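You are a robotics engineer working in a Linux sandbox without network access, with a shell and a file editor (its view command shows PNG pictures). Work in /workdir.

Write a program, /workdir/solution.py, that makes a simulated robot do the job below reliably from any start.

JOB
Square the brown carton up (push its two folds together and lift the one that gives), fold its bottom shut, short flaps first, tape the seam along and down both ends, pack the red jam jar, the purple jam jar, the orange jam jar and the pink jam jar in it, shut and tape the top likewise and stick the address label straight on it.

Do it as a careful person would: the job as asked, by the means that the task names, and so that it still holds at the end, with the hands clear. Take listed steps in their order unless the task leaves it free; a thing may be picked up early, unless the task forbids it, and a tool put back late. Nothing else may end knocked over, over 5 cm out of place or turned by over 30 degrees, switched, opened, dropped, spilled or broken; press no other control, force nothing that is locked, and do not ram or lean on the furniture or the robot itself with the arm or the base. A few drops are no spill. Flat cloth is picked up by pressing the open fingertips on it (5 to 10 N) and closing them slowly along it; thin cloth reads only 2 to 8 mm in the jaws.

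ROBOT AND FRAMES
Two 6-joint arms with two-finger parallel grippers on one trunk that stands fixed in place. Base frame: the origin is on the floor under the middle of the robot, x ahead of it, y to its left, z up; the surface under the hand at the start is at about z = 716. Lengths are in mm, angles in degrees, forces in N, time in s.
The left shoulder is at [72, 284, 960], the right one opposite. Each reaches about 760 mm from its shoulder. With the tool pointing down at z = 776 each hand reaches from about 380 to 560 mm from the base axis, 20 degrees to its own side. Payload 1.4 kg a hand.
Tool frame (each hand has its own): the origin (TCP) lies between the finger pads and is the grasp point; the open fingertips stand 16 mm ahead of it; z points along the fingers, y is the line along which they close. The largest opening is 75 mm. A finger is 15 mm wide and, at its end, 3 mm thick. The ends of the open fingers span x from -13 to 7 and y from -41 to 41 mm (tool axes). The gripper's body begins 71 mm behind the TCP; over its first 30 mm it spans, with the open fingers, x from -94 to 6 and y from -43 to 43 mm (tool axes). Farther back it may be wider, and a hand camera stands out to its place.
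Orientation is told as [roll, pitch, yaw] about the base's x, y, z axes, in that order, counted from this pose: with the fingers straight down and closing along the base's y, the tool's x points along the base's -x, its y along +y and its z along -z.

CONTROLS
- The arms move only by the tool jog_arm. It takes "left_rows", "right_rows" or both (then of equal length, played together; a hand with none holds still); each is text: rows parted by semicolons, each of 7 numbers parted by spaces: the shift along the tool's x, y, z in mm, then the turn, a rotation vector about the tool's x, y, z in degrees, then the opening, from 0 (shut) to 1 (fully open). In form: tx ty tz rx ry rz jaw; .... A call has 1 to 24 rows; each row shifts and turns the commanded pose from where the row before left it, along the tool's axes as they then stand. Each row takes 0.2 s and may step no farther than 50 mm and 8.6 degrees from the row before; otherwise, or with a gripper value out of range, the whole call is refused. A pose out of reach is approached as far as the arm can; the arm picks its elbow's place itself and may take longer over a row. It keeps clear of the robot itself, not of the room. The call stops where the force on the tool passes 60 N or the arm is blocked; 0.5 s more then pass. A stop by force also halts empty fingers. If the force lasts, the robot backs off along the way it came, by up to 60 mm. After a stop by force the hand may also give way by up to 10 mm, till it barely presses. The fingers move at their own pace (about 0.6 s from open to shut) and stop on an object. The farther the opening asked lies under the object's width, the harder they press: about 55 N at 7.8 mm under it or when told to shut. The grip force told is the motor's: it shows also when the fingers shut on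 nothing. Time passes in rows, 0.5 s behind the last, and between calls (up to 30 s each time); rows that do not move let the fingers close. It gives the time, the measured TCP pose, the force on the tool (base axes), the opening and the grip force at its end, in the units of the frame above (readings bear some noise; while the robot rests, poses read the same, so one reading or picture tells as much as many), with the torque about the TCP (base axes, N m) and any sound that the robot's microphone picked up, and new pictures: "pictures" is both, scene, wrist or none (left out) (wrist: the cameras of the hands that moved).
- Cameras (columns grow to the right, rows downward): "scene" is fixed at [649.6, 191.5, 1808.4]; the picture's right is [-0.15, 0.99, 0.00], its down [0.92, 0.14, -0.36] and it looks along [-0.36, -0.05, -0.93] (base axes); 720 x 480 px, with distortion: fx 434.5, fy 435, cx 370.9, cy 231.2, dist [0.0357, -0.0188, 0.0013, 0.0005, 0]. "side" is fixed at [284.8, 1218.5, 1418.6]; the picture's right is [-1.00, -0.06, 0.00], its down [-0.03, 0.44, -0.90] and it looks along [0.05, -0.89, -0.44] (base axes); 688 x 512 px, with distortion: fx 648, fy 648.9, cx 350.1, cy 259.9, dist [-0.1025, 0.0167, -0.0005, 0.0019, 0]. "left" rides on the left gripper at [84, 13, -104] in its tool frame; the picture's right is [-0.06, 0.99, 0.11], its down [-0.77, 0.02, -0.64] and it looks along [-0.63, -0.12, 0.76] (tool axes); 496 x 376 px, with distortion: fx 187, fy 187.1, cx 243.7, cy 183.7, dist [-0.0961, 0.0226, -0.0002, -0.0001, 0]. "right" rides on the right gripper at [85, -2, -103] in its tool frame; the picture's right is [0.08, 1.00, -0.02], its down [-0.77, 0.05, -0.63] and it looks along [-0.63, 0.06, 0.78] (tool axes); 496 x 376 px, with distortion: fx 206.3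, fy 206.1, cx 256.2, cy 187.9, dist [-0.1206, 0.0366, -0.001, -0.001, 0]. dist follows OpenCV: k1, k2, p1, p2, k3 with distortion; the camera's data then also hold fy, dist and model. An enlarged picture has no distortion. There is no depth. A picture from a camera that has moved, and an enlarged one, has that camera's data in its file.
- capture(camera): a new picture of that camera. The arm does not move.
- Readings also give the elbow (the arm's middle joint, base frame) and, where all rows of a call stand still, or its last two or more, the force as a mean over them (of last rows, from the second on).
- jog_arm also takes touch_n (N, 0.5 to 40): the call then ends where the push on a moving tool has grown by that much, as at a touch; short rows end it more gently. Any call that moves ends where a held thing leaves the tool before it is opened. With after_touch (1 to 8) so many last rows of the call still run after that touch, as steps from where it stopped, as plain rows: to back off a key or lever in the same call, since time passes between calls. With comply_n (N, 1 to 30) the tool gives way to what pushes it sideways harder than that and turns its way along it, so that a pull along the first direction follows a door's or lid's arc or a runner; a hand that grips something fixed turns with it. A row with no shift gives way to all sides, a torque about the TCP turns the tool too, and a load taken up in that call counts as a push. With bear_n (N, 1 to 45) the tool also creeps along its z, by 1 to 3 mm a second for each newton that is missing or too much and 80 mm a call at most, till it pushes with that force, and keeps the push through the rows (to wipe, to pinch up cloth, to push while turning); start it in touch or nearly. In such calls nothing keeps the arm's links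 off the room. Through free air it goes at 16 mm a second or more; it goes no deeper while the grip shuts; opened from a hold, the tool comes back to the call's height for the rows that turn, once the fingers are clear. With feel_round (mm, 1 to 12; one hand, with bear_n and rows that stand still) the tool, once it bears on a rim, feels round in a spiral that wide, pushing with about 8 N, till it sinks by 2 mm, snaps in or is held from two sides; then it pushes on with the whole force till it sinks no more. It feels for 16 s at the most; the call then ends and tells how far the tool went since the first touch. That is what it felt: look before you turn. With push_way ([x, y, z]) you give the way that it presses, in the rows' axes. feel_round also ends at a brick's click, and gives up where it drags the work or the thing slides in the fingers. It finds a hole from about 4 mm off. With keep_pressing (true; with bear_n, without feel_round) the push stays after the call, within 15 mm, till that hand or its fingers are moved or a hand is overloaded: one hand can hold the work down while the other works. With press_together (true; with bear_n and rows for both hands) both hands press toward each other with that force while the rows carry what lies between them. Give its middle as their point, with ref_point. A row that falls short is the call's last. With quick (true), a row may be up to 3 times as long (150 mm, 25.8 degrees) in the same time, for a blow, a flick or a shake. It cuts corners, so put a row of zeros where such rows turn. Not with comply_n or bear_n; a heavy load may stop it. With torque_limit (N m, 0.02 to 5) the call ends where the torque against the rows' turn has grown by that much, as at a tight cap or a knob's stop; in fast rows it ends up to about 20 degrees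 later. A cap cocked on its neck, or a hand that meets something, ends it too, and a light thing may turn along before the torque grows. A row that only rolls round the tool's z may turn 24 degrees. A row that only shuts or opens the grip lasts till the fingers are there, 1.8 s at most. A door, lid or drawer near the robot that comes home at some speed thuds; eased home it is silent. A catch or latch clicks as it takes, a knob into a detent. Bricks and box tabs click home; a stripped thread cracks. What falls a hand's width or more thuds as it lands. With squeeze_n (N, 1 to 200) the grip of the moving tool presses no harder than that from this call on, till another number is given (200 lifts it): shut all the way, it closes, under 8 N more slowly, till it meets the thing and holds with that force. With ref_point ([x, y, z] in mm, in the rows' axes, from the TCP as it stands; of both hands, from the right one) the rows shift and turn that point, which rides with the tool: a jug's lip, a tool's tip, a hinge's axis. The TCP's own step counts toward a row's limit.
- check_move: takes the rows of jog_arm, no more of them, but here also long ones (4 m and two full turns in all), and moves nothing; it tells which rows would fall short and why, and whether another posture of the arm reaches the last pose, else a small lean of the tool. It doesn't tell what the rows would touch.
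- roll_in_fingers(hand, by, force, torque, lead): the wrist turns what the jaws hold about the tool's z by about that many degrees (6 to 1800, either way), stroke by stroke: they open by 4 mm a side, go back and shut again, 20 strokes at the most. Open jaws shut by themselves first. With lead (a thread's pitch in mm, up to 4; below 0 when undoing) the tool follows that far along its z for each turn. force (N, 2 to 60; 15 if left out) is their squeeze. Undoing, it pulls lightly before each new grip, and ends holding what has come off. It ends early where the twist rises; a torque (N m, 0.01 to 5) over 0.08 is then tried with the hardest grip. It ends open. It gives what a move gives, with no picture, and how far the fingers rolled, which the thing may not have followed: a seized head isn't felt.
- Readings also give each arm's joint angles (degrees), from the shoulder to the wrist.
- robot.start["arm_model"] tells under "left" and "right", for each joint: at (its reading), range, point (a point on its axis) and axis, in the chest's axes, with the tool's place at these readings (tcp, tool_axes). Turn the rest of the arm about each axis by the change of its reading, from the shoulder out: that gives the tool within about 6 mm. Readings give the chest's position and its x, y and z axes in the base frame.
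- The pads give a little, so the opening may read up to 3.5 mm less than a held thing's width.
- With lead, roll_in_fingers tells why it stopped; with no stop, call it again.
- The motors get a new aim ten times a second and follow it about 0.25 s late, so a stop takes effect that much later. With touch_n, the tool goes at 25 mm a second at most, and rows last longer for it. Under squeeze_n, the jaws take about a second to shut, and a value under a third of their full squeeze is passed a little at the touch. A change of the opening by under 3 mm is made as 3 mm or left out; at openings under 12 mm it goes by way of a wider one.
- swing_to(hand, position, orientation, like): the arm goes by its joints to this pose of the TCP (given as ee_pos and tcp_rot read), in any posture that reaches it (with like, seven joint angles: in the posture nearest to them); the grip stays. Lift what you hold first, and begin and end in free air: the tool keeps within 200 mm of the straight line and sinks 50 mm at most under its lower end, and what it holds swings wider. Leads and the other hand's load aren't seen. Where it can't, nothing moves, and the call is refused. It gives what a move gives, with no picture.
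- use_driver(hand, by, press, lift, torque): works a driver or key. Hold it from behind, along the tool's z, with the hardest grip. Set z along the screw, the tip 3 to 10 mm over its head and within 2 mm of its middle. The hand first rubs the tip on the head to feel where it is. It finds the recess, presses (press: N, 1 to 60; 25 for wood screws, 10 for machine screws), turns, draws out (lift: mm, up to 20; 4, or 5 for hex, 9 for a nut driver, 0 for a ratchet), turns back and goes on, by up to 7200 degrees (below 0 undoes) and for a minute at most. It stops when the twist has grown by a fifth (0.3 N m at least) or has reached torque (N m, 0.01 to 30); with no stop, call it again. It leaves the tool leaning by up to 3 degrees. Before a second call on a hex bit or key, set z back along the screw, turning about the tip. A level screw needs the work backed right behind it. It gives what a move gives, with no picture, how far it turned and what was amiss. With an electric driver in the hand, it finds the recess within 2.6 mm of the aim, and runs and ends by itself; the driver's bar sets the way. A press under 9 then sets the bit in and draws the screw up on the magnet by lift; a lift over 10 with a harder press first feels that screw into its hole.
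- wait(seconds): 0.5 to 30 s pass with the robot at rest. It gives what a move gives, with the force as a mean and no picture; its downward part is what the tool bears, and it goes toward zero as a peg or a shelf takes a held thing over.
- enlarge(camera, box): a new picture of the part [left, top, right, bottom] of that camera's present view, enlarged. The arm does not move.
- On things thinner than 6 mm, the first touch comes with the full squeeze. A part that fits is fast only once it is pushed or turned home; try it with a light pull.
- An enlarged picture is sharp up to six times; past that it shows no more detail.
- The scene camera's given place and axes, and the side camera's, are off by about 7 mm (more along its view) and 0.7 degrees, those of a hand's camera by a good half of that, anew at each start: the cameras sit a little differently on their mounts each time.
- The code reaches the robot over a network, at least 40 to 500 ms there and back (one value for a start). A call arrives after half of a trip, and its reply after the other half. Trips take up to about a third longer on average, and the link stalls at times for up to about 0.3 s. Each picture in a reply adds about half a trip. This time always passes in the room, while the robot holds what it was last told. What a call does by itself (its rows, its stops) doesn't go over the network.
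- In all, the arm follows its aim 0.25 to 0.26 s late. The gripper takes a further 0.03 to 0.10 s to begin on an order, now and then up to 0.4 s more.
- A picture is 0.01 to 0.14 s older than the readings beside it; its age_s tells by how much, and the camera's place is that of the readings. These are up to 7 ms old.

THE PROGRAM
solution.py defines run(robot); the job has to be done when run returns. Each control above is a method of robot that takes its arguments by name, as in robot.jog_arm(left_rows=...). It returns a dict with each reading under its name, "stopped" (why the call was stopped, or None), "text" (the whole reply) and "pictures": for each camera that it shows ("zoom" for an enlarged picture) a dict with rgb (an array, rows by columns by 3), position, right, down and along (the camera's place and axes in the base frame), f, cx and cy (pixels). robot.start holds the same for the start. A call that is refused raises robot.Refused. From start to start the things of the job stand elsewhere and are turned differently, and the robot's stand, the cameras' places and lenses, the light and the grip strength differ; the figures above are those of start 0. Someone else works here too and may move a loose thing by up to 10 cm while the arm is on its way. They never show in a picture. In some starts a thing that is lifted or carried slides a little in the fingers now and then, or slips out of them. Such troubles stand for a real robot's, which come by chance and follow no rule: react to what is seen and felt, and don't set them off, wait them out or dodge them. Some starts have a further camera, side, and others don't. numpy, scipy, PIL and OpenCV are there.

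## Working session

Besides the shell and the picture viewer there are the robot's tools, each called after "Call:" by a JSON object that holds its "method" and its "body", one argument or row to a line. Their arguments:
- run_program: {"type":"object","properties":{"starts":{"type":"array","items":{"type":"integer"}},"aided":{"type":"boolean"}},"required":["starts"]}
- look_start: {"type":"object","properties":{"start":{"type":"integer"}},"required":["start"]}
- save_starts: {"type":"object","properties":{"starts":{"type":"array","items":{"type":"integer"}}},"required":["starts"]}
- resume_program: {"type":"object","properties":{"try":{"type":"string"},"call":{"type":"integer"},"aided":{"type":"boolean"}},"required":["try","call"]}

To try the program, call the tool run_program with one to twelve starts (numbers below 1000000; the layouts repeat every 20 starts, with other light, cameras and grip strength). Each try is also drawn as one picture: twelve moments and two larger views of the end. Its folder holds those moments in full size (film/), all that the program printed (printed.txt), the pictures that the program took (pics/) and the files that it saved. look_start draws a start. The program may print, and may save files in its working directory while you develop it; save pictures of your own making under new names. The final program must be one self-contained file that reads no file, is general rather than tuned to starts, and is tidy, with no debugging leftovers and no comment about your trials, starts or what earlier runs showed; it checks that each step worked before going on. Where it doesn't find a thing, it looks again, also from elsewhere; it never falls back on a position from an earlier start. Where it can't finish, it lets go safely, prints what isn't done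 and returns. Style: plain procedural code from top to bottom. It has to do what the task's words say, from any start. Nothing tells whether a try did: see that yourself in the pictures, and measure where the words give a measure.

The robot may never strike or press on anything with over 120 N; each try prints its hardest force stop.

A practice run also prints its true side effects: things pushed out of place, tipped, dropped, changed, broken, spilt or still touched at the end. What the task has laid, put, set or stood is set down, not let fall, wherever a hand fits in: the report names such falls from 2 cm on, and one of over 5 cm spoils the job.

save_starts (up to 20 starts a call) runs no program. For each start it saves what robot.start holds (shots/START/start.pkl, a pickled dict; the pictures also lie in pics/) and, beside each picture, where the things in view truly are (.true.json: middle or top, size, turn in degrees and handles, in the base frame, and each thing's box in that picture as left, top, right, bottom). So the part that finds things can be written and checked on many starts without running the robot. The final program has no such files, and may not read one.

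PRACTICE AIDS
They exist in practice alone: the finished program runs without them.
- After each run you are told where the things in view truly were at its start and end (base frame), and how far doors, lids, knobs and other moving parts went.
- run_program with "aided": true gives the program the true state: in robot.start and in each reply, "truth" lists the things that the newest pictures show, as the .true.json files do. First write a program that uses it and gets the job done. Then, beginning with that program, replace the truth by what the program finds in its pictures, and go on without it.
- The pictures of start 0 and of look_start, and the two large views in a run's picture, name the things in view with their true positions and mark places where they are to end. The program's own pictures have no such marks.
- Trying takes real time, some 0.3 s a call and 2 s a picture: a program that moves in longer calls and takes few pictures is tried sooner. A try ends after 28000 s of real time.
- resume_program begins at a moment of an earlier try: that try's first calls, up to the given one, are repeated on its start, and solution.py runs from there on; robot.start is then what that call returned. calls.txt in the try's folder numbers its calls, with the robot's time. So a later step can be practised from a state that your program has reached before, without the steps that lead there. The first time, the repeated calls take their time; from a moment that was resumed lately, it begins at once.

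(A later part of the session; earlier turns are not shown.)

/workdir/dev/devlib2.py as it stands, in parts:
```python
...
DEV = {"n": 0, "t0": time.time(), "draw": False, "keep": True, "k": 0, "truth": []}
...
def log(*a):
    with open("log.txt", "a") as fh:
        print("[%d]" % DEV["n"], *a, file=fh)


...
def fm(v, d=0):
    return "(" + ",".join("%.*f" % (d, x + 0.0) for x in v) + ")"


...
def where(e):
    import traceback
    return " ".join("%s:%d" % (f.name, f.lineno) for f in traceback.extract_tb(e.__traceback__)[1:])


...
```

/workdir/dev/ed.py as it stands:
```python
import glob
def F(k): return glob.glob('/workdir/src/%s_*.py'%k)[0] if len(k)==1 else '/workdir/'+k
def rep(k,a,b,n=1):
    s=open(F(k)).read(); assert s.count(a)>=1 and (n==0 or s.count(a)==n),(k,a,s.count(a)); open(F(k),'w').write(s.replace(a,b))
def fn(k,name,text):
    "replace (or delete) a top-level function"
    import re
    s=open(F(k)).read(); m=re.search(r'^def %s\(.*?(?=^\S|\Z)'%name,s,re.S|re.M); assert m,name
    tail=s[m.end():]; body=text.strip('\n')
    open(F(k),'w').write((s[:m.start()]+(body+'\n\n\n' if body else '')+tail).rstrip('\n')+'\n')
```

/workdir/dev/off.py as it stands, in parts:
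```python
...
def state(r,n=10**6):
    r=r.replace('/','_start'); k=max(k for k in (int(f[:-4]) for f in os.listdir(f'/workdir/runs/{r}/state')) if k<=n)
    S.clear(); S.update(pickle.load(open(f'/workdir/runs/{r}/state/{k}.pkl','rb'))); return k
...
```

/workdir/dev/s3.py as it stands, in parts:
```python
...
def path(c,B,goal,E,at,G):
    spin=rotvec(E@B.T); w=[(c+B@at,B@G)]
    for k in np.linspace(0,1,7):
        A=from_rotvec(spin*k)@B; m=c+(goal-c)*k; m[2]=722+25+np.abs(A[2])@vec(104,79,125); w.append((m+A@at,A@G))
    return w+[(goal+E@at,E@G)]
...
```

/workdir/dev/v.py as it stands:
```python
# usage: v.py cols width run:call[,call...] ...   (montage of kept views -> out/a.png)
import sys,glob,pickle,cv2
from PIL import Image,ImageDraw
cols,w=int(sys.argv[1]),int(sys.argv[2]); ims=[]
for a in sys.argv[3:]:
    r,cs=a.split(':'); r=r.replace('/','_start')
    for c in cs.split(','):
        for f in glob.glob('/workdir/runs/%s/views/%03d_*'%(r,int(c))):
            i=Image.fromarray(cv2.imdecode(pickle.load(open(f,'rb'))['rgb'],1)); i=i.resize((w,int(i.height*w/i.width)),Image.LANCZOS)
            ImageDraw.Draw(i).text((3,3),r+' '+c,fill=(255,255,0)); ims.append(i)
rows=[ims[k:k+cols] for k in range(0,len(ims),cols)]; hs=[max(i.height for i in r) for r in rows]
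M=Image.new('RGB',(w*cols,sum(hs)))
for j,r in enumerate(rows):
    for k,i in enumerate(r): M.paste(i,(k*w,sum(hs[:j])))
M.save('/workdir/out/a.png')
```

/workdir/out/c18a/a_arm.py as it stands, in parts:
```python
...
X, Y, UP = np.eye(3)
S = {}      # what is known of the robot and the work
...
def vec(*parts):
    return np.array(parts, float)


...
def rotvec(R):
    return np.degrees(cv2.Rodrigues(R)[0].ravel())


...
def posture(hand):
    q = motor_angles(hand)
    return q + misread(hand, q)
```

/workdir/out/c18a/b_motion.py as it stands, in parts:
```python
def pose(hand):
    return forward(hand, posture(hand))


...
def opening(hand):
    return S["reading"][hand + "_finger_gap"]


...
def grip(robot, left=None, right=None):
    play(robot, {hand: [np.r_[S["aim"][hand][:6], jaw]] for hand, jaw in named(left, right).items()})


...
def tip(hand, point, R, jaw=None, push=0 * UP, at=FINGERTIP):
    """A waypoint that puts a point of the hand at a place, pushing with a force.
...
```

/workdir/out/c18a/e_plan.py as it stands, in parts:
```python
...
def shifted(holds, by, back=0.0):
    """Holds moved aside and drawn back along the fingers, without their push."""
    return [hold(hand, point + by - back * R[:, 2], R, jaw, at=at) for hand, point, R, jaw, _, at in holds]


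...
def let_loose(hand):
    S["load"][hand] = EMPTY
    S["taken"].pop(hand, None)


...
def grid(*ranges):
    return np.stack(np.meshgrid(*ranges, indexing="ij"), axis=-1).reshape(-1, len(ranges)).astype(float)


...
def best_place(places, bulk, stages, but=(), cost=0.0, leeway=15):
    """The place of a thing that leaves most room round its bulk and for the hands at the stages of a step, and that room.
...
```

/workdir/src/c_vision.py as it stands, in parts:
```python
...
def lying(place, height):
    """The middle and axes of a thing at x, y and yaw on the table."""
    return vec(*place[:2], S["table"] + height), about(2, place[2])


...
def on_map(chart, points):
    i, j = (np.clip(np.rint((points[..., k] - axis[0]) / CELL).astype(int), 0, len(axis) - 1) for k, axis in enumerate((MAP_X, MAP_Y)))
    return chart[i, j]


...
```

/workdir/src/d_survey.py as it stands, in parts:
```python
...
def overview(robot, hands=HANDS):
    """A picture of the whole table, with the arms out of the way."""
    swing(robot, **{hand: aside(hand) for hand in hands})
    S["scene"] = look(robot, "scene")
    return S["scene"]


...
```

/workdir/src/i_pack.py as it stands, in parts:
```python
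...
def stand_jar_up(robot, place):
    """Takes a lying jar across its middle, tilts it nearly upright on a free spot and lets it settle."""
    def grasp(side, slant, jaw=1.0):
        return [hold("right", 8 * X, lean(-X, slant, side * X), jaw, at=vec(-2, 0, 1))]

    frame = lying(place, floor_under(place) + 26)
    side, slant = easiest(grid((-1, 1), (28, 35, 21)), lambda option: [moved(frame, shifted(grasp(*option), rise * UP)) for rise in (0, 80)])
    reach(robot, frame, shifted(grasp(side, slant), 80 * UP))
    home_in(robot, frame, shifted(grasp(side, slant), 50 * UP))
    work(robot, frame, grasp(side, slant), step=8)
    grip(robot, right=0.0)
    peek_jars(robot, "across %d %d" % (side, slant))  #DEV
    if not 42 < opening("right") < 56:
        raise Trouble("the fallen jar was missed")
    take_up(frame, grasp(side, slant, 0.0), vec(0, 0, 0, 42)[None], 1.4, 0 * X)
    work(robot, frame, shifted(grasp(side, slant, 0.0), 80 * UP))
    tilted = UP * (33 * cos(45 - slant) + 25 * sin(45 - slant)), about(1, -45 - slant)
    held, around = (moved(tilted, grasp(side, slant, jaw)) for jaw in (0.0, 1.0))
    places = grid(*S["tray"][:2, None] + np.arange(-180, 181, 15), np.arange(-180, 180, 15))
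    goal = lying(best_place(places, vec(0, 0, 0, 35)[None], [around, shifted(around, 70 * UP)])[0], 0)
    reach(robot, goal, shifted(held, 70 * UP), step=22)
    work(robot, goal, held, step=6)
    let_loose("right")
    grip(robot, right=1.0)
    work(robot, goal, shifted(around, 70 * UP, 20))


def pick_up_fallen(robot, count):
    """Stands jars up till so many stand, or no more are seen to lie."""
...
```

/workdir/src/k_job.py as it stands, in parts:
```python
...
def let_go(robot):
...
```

```bash
cd /workdir && cat src/b_motion.py
```

```text
def pose(hand):
    return forward(hand, posture(hand))


def fingertip(hand, at=FINGERTIP):
    p, R = pose(hand)
    return p + R @ at


def opening(hand):
    return S["reading"][hand + "_finger_gap"]


def felt(hand, at=FINGERTIP):
    """The force with which a point of the tool pushes, from how far the joints give."""
    q = posture(hand)
    return np.linalg.lstsq(jacobian(hand, q, at) / SPRINGS[:, None], np.radians(S["aim"][hand][:6] - q), rcond=None)[0]


# ---------------------------------------------------------------- moving

def strides(hand, track, step, degrees):
    """How many rows each piece of a track of joint angles needs."""
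    p, R = forward(hand, track[:, :6])
    turned = np.degrees(np.arccos(np.clip(((R[1:] * R[:-1]).sum(axis=(1, 2)) - 1) / 2, -1, 1)))
    return np.maximum(norm(np.diff(p, axis=0)) / step, turned / degrees)


def between(track, places):
    return np.column_stack([np.interp(places, range(len(track)), column) for column in track.T])


def allowance(hand, q):
    """What to add to true joint angles to have the motors' aims."""
    return give(hand, q, *S["load"][hand][1:]) - misread(hand, q)


def in_rows(tracks):
    """Tracks cut into steps that fit a row, each with the motors' aims put before it."""
    full = {}
    for hand, track in tracks.items():
        track = np.vstack([S["aim"][hand], track])
        motors = np.clip(track[:, :6] + allowance(hand, track[:, :6]), LOWEST, HIGHEST)
        full[hand] = np.column_stack([np.vstack([S["sent"][hand], motors[1:]]), track])
    counts = np.ceil(np.max([strides(hand, track, 48, 8.3) for hand, track in full.items()], axis=0) + 1e-6)
    places = np.concatenate([i + np.arange(1, n + 1) / n for i, n in enumerate(counts)])
    check_tracks(full)  #DEV
    return {hand: between(track, places) for hand, track in full.items()}


def play(robot, tracks, or_less=False):
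    """Plays tracks of true joint angles and openings. It goes on past a few rows that fall only a little short."""
    shortfall = 0.0
    while min(map(len, tracks.values())):
        tracks = in_rows(tracks)
        done, stop, missed = send(robot, {hand: np.array_split(track, math.ceil(len(track) / 24))[0] for hand, track in tracks.items()})
        shortfall += missed
        if shortfall > 40 and not or_less:
            raise Trouble(stop)
        if shortfall > 40:
            return
        tracks = {hand: track[done:, 6:] for hand, track in tracks.items()}


def send(robot, tracks):
    """Makes one call and keeps count of where the motors were sent. Tells how many rows ran, what stopped them, and how badly."""
    rows = {}
    for hand, track in tracks.items():
        p, R = forward(hand, np.vstack([S["sent"][hand], track[:, :6]]))
        steps = [(*(p[i + 1] - p[i]) @ R[i], *rotvec(R[i].T @ R[i + 1]), jaw) for i, jaw in enumerate(track[:, 12])]
        rows[hand + "_rows"] = ";".join(" ".join("%.4f" % number for number in step) for step in steps)
    S["reading"] = reply = robot.jog_arm(**rows)
    S["heard"] += re.findall(r"\w+", reply.get("heard") or "")
    short = {hand: reply[key] for hand in HANDS for key in reply if key.startswith(hand + " hand out of reach")}
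    stop, missed = reply["stopped"] or " ".join(short.values()), math.inf if reply["stopped"] else 4.0 * len(short)
    row = re.search(r"row (\d+)", stop)
    for hand, track in tracks.items():
        track = track[:max(int(row.group(1)), 1)] if row else track
        (a, b), (A, B) = forward(hand, np.vstack([S["sent"][hand], track[:, :6]])[-2:])
        S["sent"][hand], S["aim"][hand] = np.split(track[-1], [6])
        missing = re.search(r"short by ([\d.]+) mm and ([\d.]+)", short.get(hand, ""))
        if missing:
            length, angle = map(float, missing.groups())
            S["sent"][hand] = joints(hand, b + unit(a - b) * length, B @ turn(rotvec(B.T @ A), angle))
            missed += length + angle
        if "measured one" in stop:
            S["sent"][hand] = motor_angles(hand)
        S["unsure"][hand] += 1
        if missing or reply["stopped"]:
            S["unsure"][hand] = math.inf
            take_aim(hand, track[-1, 12])
    after_call(reply)  #DEV
    return len(track), stop, missed


def take_aim(hand, jaw):
    """Goes on from where the motors were last sent."""
    S["aim"][hand] = np.r_[S["sent"][hand] - allowance(hand, S["sent"][hand]), jaw]


def renew_aim(robot, hand):
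    """Tells an arm in free air its whole pose, since after many calls or a stop the count of its steps is no longer exact."""
    (origin, tilt), (p, R) = S["base"][hand], forward(hand, S["sent"][hand])
    orientation = Rotation.from_matrix(tilt.T @ R @ DOWN_POSE).as_euler("xyz", degrees=True)
    was = [fingertip(one) for one in (hand, other(hand))]  #DEV
    try:
        S["reading"] = robot.swing_to(hand=hand, position=(BASE[hand] + (p - origin) @ tilt).tolist(), orientation=orientation.tolist(),
                                      like=S["reading"][hand + "_joint angles"])
        log("   renew", hand[0], S["unsure"][hand], *[fm(fingertip(one) - p, 1) for one, p in zip((hand, other(hand)), was)])  #DEV
        S["unsure"][hand] = 0
    except robot.Refused as refusal:
        print("The %s arm keeps its count for now: %s" % (hand, refusal))


def named(left, right):
    return {hand: part for hand, part in zip(HANDS, (left, right)) if part is not None}


def off_beam(hand, q, jaw):
    return box_gap(balls(hand, np.array([q, q + allowance(hand, q)]), jaw or 0.0), *beam(hand)).min(axis=0) / 2 - 1


def arms_gap(postures):
    """The room between the arms as their control reckons it; it lets the hands themselves come close."""
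    one, two = (balls(hand, q + allowance(hand, q), jaw) - (*S["base"][hand][0] - BASE[hand], 0) for hand, q, jaw in postures)
    return np.minimum(balls_gap(one[..., ARM, :], two[..., LIMB, :]), balls_gap(one[..., LIMB, :], two[..., ARM, :]))


def off_arm(hand, q, jaw, beside):
    return arms_gap([(hand, q, jaw or 0.0), (other(hand), beside[:6], beside[6])]) / 2 - 7


def leaned_off(R, wanted):
    """Tool axes near R at which nothing that is wanted is below zero."""
    nudges = np.array([about(k, angle) for k, angle in ((0, 0.1), (1, 0.1), (2, 0.1), (2, 0))])
    for _ in range(40):
        lack = (np.minimum(wanted(nudges @ R), 0) ** 2).sum(axis=1)
        if lack[3] < 0.5:
            break
        R = turn(lack[3] - lack[:3], 1.0) @ R
    leaned(DEV["hand"], _)  #DEV
    return R


def state_of(hand, way, beside=None):
    """Joint angles and opening for a waypoint (position, axes, opening); an opening of None stays as it is.
    The tool leans about its fingertips where it has to, to keep off the beam and off the other arm in a given state."""
    jaw = S["aim"][hand][6] if way[2] is None else way[2]

    def solved(R):
        return np.clip(joints(hand, way[0] + (way[1] - R) @ FINGERTIP, R), LOWEST - 4, HIGHEST + 4)

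    def wanted(R):
        q = solved(R)
        apart = [] if beside is None or hand in S["taken"] else [off_arm(hand, q, jaw, beside)]
        return np.column_stack([off_beam(hand, q, jaw), *apart])

    DEV["hand"] = hand  #DEV
    return np.r_[solved(leaned_off(way[1], wanted)), jaw]


def move(robot, left=None, right=None, step=15.0, degrees=6.0, or_less=False):
    """Moves the hands together along straight lines through their waypoints."""
    ways = {hand: way if isinstance(way, list) else [way] for hand, way in named(left, right).items()}
    states, starts, tracks = dict(S["aim"]), dict(S["aim"]), {hand: [] for hand in ways}
    for i in range(max(map(len, ways.values()))):
        pairs = {}
        for hand, way in ways.items():
            p, R, jaw = way[min(i, len(way) - 1)]
            pairs[hand] = np.array([starts[hand], state_of(hand, (p, R, starts[hand][6] if jaw is None else jaw))])
            starts[hand] = pairs[hand][1]
        n = math.ceil(max(strides(hand, pair, step, degrees)[0] for hand, pair in pairs.items()) + 1e-6)
        for k, (hand, pair) in itertools.product(np.arange(1, n + 1) / n, pairs.items()):
            (a, b), (A, B) = forward(hand, pair[:, :6])
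            states[hand] = state_of(hand, (a + (b - a) * k, A @ from_rotvec(rotvec(A.T @ B) * k), pair[1, 6]), states[other(hand)])
            tracks[hand].append(states[hand])
    play(robot, tracks, or_less)


def grip(robot, left=None, right=None):
    play(robot, {hand: [np.r_[S["aim"][hand][:6], jaw]] for hand, jaw in named(left, right).items()})


def beam(hand):
    """A box round the robot's beam, both where it is and where an arm's control takes it to be."""
    shift = S["base"][hand][0] - BASE[hand] if hand else 0 * X
    return BEAM[0] + shift / 2, np.eye(3), BEAM[1] + np.abs(shift) / 2


def from_beam(hand):
    """The shift that takes a hand well away from the beam."""
    return max(35 - box_gap(balls(hand, posture(hand)), *beam(hand)), 0) * X


def room(spheres, hand=None, but=()):
    """The distances from balls to the table, the robot's beam and each known thing."""
    boxes = [beam(hand)] + [box for name, parts in S["things"].items() if name not in but for box in parts]
    return np.array([(spheres[..., 2] - spheres[..., 3]).min(axis=-1) - S["table"]] + [box_gap(spheres, *box) for box in boxes])


def stays_clear(gaps, spheres, distance=22):
    """Whether a way keeps a good distance from everything, except near ends that lie closer."""
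    gone = np.r_[0, np.cumsum(norm(np.diff(spheres[..., :3], axis=0)).max(axis=1))]
    asked = np.minimum(np.minimum(gaps[..., :1] + gone / 8, gaps[..., -1:] + (gone[-1] - gone) / 8) - 3, distance)
    return (gaps >= asked).all()


def route(hand, start, goal, beside=None, distance=22):
    """Postures between which the arm can swing freely from start to goal, or None."""
    jaw = max(start[6], goal[6])

    def gaps(spheres):
        return room(spheres, hand) if beside is None else np.vstack([room(spheres, hand), balls_gap(spheres, beside) - 15])

    def free(a, b):
        spheres = balls(hand, np.linspace(a, b, 3 + int(np.abs(b - a).max() / 2))[:, :6], jaw)
        return stays_clear(gaps(spheres), spheres, distance)

    if free(start, goal):
        return np.array([start, goal])
    chance = np.random.default_rng(0)
    nodes = start + (goal - start) * chance.uniform(-0.3, 1.3, (500, 1)).clip(0, 1)
    nodes[:, :6] += chance.normal(size=(500, 6)) * chance.uniform(3, 35, (500, 1))
    p, R = forward(hand, np.array([start, goal])[:, :6])
    nodes[:8, :6] = np.vstack([joints(hand, p + UP * rise, R) for rise in (40, 80, 130, 200)])
    nodes[8:10, :6] = [(end[0], 10, 70, 60, 90, end[5]) for end in (start, goal)]
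    kept = (margin(nodes[:, :6]) > 5) & (gaps(balls(hand, nodes[:, :6], jaw)).min(axis=0) > distance)
    nodes, plain = np.vstack([start, goal, nodes[kept][:200]]), 2 + kept[:10].sum()
    length = norm((nodes[:, None] - nodes)[..., :6] * vec(1.5, 1.5, 1.2, 1, 1, 0.7)) + 10
    length[:plain, :plain] *= 0.6
    cost, paths, offers = {0: 0.0}, {0: [0]}, np.full(length.shape, np.inf)
    offers[0, 2:] = (length[0] + 1.5 * length[1])[2:]
    for _ in range(1200):
        i, j = np.unravel_index(offers.argmin(), offers.shape)
        if np.isinf(offers[i, j]):
            break
        offers[i, j] = np.inf
        if free(nodes[i], nodes[j]):
            cost[j], paths[j] = cost[i] + length[i, j], paths[i] + [j]
            if free(nodes[j], goal):
                return nodes[paths[j] + [1]]
            offers[j] = cost[j] + length[j] + 1.5 * length[1]
            offers[:, [1, *paths]] = np.inf
    return route(hand, start, goal, beside, distance - 12) if distance > 0 else None


def follow(robot, routes, step):
    """Plays routes of equal length at an even pace."""
    spent = np.r_[0, np.cumsum(np.max([strides(h, r, step, 7.5) for h, r in routes.items()], axis=0) + 1e-6)]
    places = np.interp(np.linspace(0, spent[-1], 1 + math.ceil(spent[-1]))[1:], spent, range(len(spent)))
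    play(robot, {hand: between(track, places) for hand, track in routes.items()})
    for hand in routes:
        if S["unsure"][hand] > 15:
            renew_aim(robot, hand)


def evenly(postures):
    gone = np.r_[0, np.cumsum(norm(np.diff(postures, axis=0)) + 1e-6)]
    return between(postures, np.interp(np.linspace(0, gone[-1], 120), gone, range(len(gone))))


def swing(robot, left=None, right=None, step=42.0):
    """Takes the hands through free air to a waypoint each, round all known things and each other."""
    goals = {hand: state_of(hand, way) for hand, way in named(left, right).items()}
    if len(goals) == 2:
        routes = {hand: route(hand, S["aim"][hand], goal) for hand, goal in goals.items()}
        if all(found is not None for found in routes.values()):
            routes = {hand: evenly(found) for hand, found in routes.items()}
            spheres = [balls(hand, track[:, :6], track[:, 6].max()) for hand, track in routes.items()]
            if stays_clear(balls_gap(*spheres) - 15, np.concatenate(spheres, axis=1)):
                return follow(robot, routes, step)
    for order in itertools.permutations(goals):
        states, routes = dict(S["aim"]), {}
        for hand in order:
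            still = states[other(hand)]
            routes[hand] = route(hand, states[hand], goals[hand], balls(other(hand), still[:6], still[6]))
            states[hand] = goals[hand]
        if all(found is not None for found in routes.values()):
            for hand in order:
                follow(robot, {hand: evenly(routes[hand])}, step)
            return
    raise Trouble("no free way for the arm")


SPARE = vec(5, 5, 14, 6, 12, 4)


def slack(q):
    """For each joint, the degrees left to its limits beyond what is kept spare."""
    return np.minimum(q - LOWEST - SPARE, HIGHEST - q - SPARE.clip(0, 8))


def tip(hand, point, R, jaw=None, push=0 * UP, at=FINGERTIP):
    """A waypoint that puts a point of the hand at a place, pushing with a force.
    The tool leans off R if the reach or the beam needs it; a hand that carries something also leans away from the other arm."""
    def postures(R):
        q = joints(hand, point - R @ at, R)
        return q, q + give(hand, q, push, at)

    def wanted(R):
        q, asked = postures(R)
        apart = [off_arm(hand, asked, jaw, S["aim"][other(hand)]) - 2.5] if hand in S["taken"] else []
        return np.column_stack([slack(q), margin(asked + allowance(hand, asked)) - 2, off_beam(hand, asked, jaw) - 2, *apart])

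    DEV["hand"] = hand  #DEV
    return (*forward(hand, postures(leaned_off(R, wanted))[1]), jaw)


def outward(hand, point):
    """Tool axes that lean away from the arm's base, the more the farther off a point is."""
    way = (point - BASE[hand]) * (1, 1, 0)
    return lean(way, np.interp(norm(way), (400, 600), (0, 30)), -way)


def aside(hand, jaw=None):
    """A waypoint beside the robot, out of the cameras' way."""
    return (*forward(hand, vec(80 if hand == "left" else -80, 0, 90, 65, 90, 0)), jaw)


def wake(robot):
    S.update(reading=robot.start, heard=[], things={}, table=718.0, failures=0, aim={}, taken={}, unsure=dict.fromkeys(HANDS, 0))
    S["base"] = {hand: (BASE[hand], np.eye(3)) for hand in HANDS}
    S["offsets"] = {hand: np.zeros(6) for hand in HANDS}
    S["mount"] = {camera: np.zeros(6) for camera in (*HANDS, "scene")}
    S["load"] = {hand: EMPTY for hand in HANDS}
    S["sent"] = {hand: motor_angles(hand) for hand in HANDS}
    S["tint"] = {}
    for hand in HANDS:
        take_aim(hand, min(opening(hand) / 75, 1.0))
```

```bash
cd /workdir && cat > /tmp/e6.py <<'E'
import sys; sys.path.insert(0,'/workdir/dev')
from off import *
for n in (90,92,95,96,97):
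    k=state('104/7',n); p,R=pose('right'); print(k,fm(p),fm(R[:,2],2),fm(R[:,0],2),fm(R[:,1],2),fm(posture('right')),on_map(S['on table'],p), S['table'])
E
python3 /tmp/e6.py
```

```text
90 (314,-472,758) (0.19,-0.32,-0.93) (-0.46,0.81,-0.37) (0.87,0.50,0.01) (-31,23,136,1,100,27) 160.7876 724.3863502423163
92 (309,-468,834) (0.17,-0.30,-0.94) (-0.47,0.81,-0.35) (0.87,0.50,-0.01) (-31,10,131,22,100,27) 152.0 724.3863502423163
95 (194,-503,772) (0.70,0.01,-0.72) (0.72,0.00,0.70) (0.01,-1.00,-0.00) (-93,34,151,-2,46,86) 44.0 724.3863502423163
96 (195,-504,771) (0.70,0.00,-0.72) (0.72,-0.01,0.70) (-0.00,-1.00,-0.01) (-93,34,151,-2,46,87) 44.0 724.3863502423163
97 (193,-505,785) (0.70,0.00,-0.72) (0.72,-0.00,0.70) (-0.00,-1.00,-0.00) (-93,30,151,2,46,86) 40.0 724.3863502423163
```

```bash
cd /workdir && dev/rs "104/7@95" 'def pk():
    for c in ("right","scene"): look(robot,c)
    log([(fm(t["centre"]),t["tilt"],t["foot_top_z"]) for t in look(robot,"right")["truth"] if t["name"]=="jam jar" and t["centre"][0]<300])
pk()
let_loose("right")
grip(robot,right=(opening("right")+4)/75)
pk()
grip(robot,right=1.0)
pk()'
```

```text
[(156.2, '104_start7', 95)]
```

Call:
{"method": "resume_program", "body": {
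  "try": "104_start7",
  "call": 95,
  "aided": true
}}

```text
start 7: the program ran to its end; ended at 162 s after 11 calls; force stops 0; side effects: none; picture: runs/105_start7/film.png
truly, at the start (base frame, mm): brown carton middle [425.0, -54.0, 725.0], turned -115.0 degrees; jam jar middle [414.0, -411.0, 763.0], turned 178.0 degrees; brown carton inside top [387.0, -36.0, 802.0], turned -115.0 degrees; jam jar middle [430.0, -516.0, 763.0], turned -149.0 degrees; jam jar middle [326.0, -513.0, 763.0], turned 113.0 degrees; jam jar middle [331.0, -434.0, 763.0], turned -36.0 degrees; address label middle [481.0, 346.0, 799.0], turned -104.0 degrees; label feeder middle [506.0, 340.0, 761.0], turned -104.0 degrees; red tape gun middle [456.0, 195.0, 752.0], turned -5.0 degrees; hand towel middle [174.0, -869.0, 884.0], its own corners [[5.0, -1082.0, 884.0], [303.0, -1104.0, 884.0], [338.0, -663.0, 884.0], [40.0, -641.0, 884.0]], 100% lying open; soap bar drawer middle [210.0, -808.0, 779.0], slid to 0.0 (shut 0.0, open 270.0); jar tray middle [375.0, -462.0, 729.0], turned 176.0 degrees; brown carton left bottom flap middle [361.0, 4.0, 732.0], turned to 0.0 degrees (shut 90.0, open 0.0); brown carton front bottom flap middle [347.0, -17.0, 725.0], turned to 0.0 degrees (shut 90.0, open 0.0)
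truly, at the end (base frame, mm): jam jar middle [413.0, -411.0, 763.0], turned 178.0 degrees; brown carton inside top [387.0, -36.0, 802.0], turned -115.0 degrees; jam jar middle [430.0, -516.0, 763.0], turned -149.0 degrees; jam jar middle [168.0, -504.0, 758.0], turned -5.0 degrees; jam jar middle [346.0, -400.0, 763.0], turned -29.0 degrees; address label middle [481.0, 346.0, 799.0], turned -104.0 degrees; jar tray middle [375.0, -462.0, 729.0], turned 176.0 degrees; soap bar drawer middle [210.0, -808.0, 779.0], slid to 0.0 (shut 0.0, open 270.0); brown carton right wall middle [352.0, -213.0, 728.0], turned to 2.0 degrees (shut 90.0, open 0.0); brown carton right bottom flap middle [277.0, -178.0, 728.0], turned to -0.0 degrees (shut 90.0, open 0.0); brown carton right top flap middle [427.0, -247.0, 728.0], turned to -0.0 degrees (shut 90.0, open 0.0); brown carton back wall middle [363.0, -190.0, 734.0], turned to 178.0 degrees (shut 90.0, open 0.0); brown carton back bottom flap middle [284.0, -154.0, 734.0], turned to 0.0 degrees (shut 90.0, open 0.0); brown carton back top flap middle [441.0, -226.0, 734.0], turned to 0.0 degrees (shut 90.0, open 0.0); hand towel middle [174.0, -869.0, 884.0], its own corners [[5.0, -1082.0, 884.0], [303.0, -1104.0, 884.0], [338.0, -663.0, 884.0], [40.0, -641.0, 884.0]], 100% lying open
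truly, parts that move: soap bar drawer slides from 0 (shut) to 270 (open) mm: 0 at the start, 0 to 0 on the way, 0 at the end; brown carton left bottom flap turns from 90 (shut) to 0 (open) degrees: 0 at the start, 0 to 0 on the way, 0 at the end; brown carton front bottom flap turns from 90 (shut) to 0 (open) degrees: 0 at the start, 0 to 0 on the way, 0 at the end; brown carton right top flap turns from 90 (shut) to 0 (open) degrees: -0 at the start, -0 to -0 on the way, -0 at the end; brown carton right wall turns from 90 (shut) to 0 (open) degrees: 2 at the start, 2 to 2 on the way, 2 at the end; brown carton back top flap turns from 90 (shut) to 0 (open) degrees: 0 at the start, 0 to 0 on the way, 0 at the end; brown carton back wall turns from 90 (shut) to 0 (open) degrees: 178 at the start, 178 to 178 on the way, 178 at the end; brown carton right bottom flap turns from 90 (shut) to 0 (open) degrees: -0 at the start, -0 to -0 on the way, -0 at the end
calls 106 real 44
```

```bash
cd /workdir && cut -c1-220 runs/105_start7/log.txt | tail; ls runs/105_start7/views | tr '\n' ' '; python3 dev/v.py 3 420 105/7:96,100,104
```

```text
[98] [('(196,-502,767)', 25, [723.0, 811.0])]
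[102] [('(168,-504,758)', 0, [723.0, 793.0])]
[106] [('(168,-504,758)', 0, [723.0, 793.0])]
096_right.pkl 097_scene.pkl 098_right.pkl 100_right.pkl 101_scene.pkl 102_right.pkl 104_right.pkl 105_scene.pkl 106_right.pkl 
```

View /workdir/out/a.png

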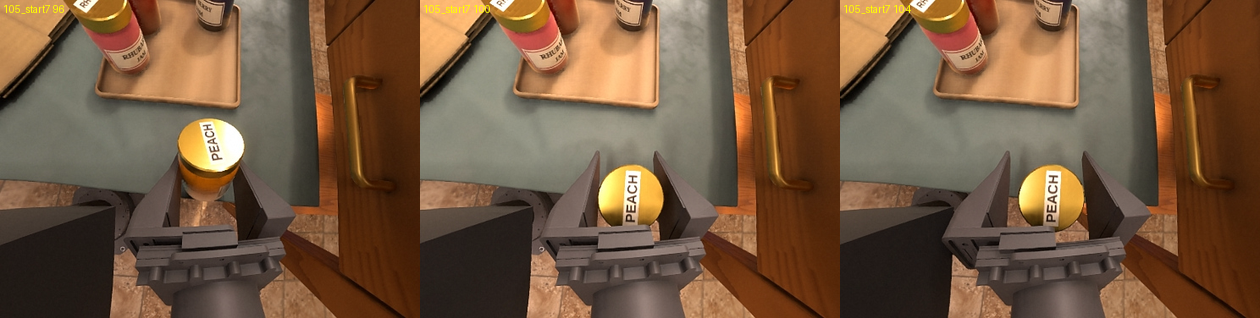

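```bash
cd /workdir && python3 - <<'E'
import sys; sys.path.insert(0,'dev')
from ed import *
rep('i','grid((-1, 1), (28, 35, 21))','grid((1, -1), (42, 35, 28, 21))')
rep('i','''    goal = lying(best_place(places, vec(0, 0, 0, 35)[None], [around, shifted(around, 70 * UP)])[0], 0)
''','''    goal = lying(best_place(places, vec(-15, 0, -8, 42)[None], [around, shifted(around, 70 * UP)], leeway=0)[0], 0)
    log("goal", fm(goal[0]), fm(rotvec(goal[1])))  #DEV
''')
rep('i','''    let_loose("right")
    grip(robot, right=1.0)
''','''    let_loose("right")
    grip(robot, right=(opening("right") + 4) / 75)
    grip(robot, right=1.0)
''')
E
dev/rs "103/19@140 103/7@81 103/17@120 103/10@81 103/0@81 103/11@81 103/2@81 103/4@81" 'pick_up_fallen(robot,4)
print([(fm(t["centre"]),t["tilt"]) for t in overview(robot)["truth"] if t["name"]=="jam jar"])'
```

```text
[(212.6, '103_start19', 140), (130.3, '103_start7', 81), (181.6, '103_start17', 120), (120.9, '103_start10', 81), (145.3, '103_start0', 81), (115.9, '103_start11', 81), (157.2, '103_start2', 81), (118.5, '103_start4', 81)]
```

```bash
cd /workdir && cat dev/tip.py; cat mk
```

```text
def lay_a_jar(robot, count, k, rng):
    global first_jar
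    first_jar = lambda robot, lids, colours: min(lids, key=lambda lid: norm(lid[:2] - [t for t in DEV["truth"] if t["name"] == "jam jar"][k]["centre"][:2]))
    foot = take_jar(robot, list(JAMS)[:count])
    _, p, R, *_ = S["taken"]["right"][0]
    base = p + R @ (foot - ON_LID) + 30 * UP
    def held(a, jaw=0.0, rise=0): return [hold("right", base + rise * UP, turn(vec(cos(a), sin(a), 0), 46) @ R, jaw, at=foot)]
    a = max(rng.uniform(0, 360, 8), key=lambda a: min(ease(held(a) + held(a, 0, 70), ("tray",)), 8))
    work(robot, ROOM, held(a, 0, 70), held(a))
    let_loose("right")
    grip(robot, right=1.0)
    robot.wait(seconds=2)
    work(robot, ROOM, held(a, 1.0, 80))


def run(robot):
    robot = begin(robot)
    wake(robot)
    get_to_know_arms(robot)
    take_stock(robot)
    note_carton(S["carton"])
    rng = np.random.default_rng(int(abs(S["carton"][0]) * 100))
    for i, k in enumerate(rng.permutation(4)):
        try:
            lay_a_jar(robot, sum(t["tilt"] < 30 for t in DEV["truth"] if t["name"] == "jam jar"), k, rng)
        except (Trouble, robot.Refused) as t:
            log("TROUBLE", t, where(t)); let_go(robot)
        view = overview(robot)
        look(robot, "scene", lying(S["tray"], 40)[0], 210)
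        log("LAID", *[fm(t["centre"]) + "%d/%d" % (t["tilt"], t["yaw"]) for t in DEV["truth"] if t["name"] == "jam jar"])
        grip(robot, right=0.0)
#!/bin/bash
cd /workdir; cat src/[a-y]_*.py dev/devlib2.py "$@" > solution.py; python3 -m py_compile solution.py
```

```bash
cd /workdir && python3 - <<'E'
s=open('dev/tip.py').read()
s=s[:s.index('        view = overview(robot)')]+'''        overview(robot)
        log("LAID", *[fm(t["centre"]) + "%d/%d" % (t["tilt"], t["yaw"]) for t in DEV["truth"] if t["name"] == "jam jar"])
        for _ in range(3):
            try:
                pick_up_fallen(robot, 4)
                break
            except (Trouble, robot.Refused) as t:
                log("TROUBLE", t, where(t)); let_go(robot)
        overview(robot)
        log("STOOD", *[fm(t["centre"]) + "%d/%d" % (t["tilt"], t["yaw"]) for t in DEV["truth"] if t["name"] == "jam jar"])
        grip(robot, right=0.0)
'''
s=s.replace('rng.permutation(4)','np.repeat(rng.permutation(4)[:2],2)')
open('dev/tip.py','w').write(s)
E
./mk dev/tip.py
```

```text
(no output)
```

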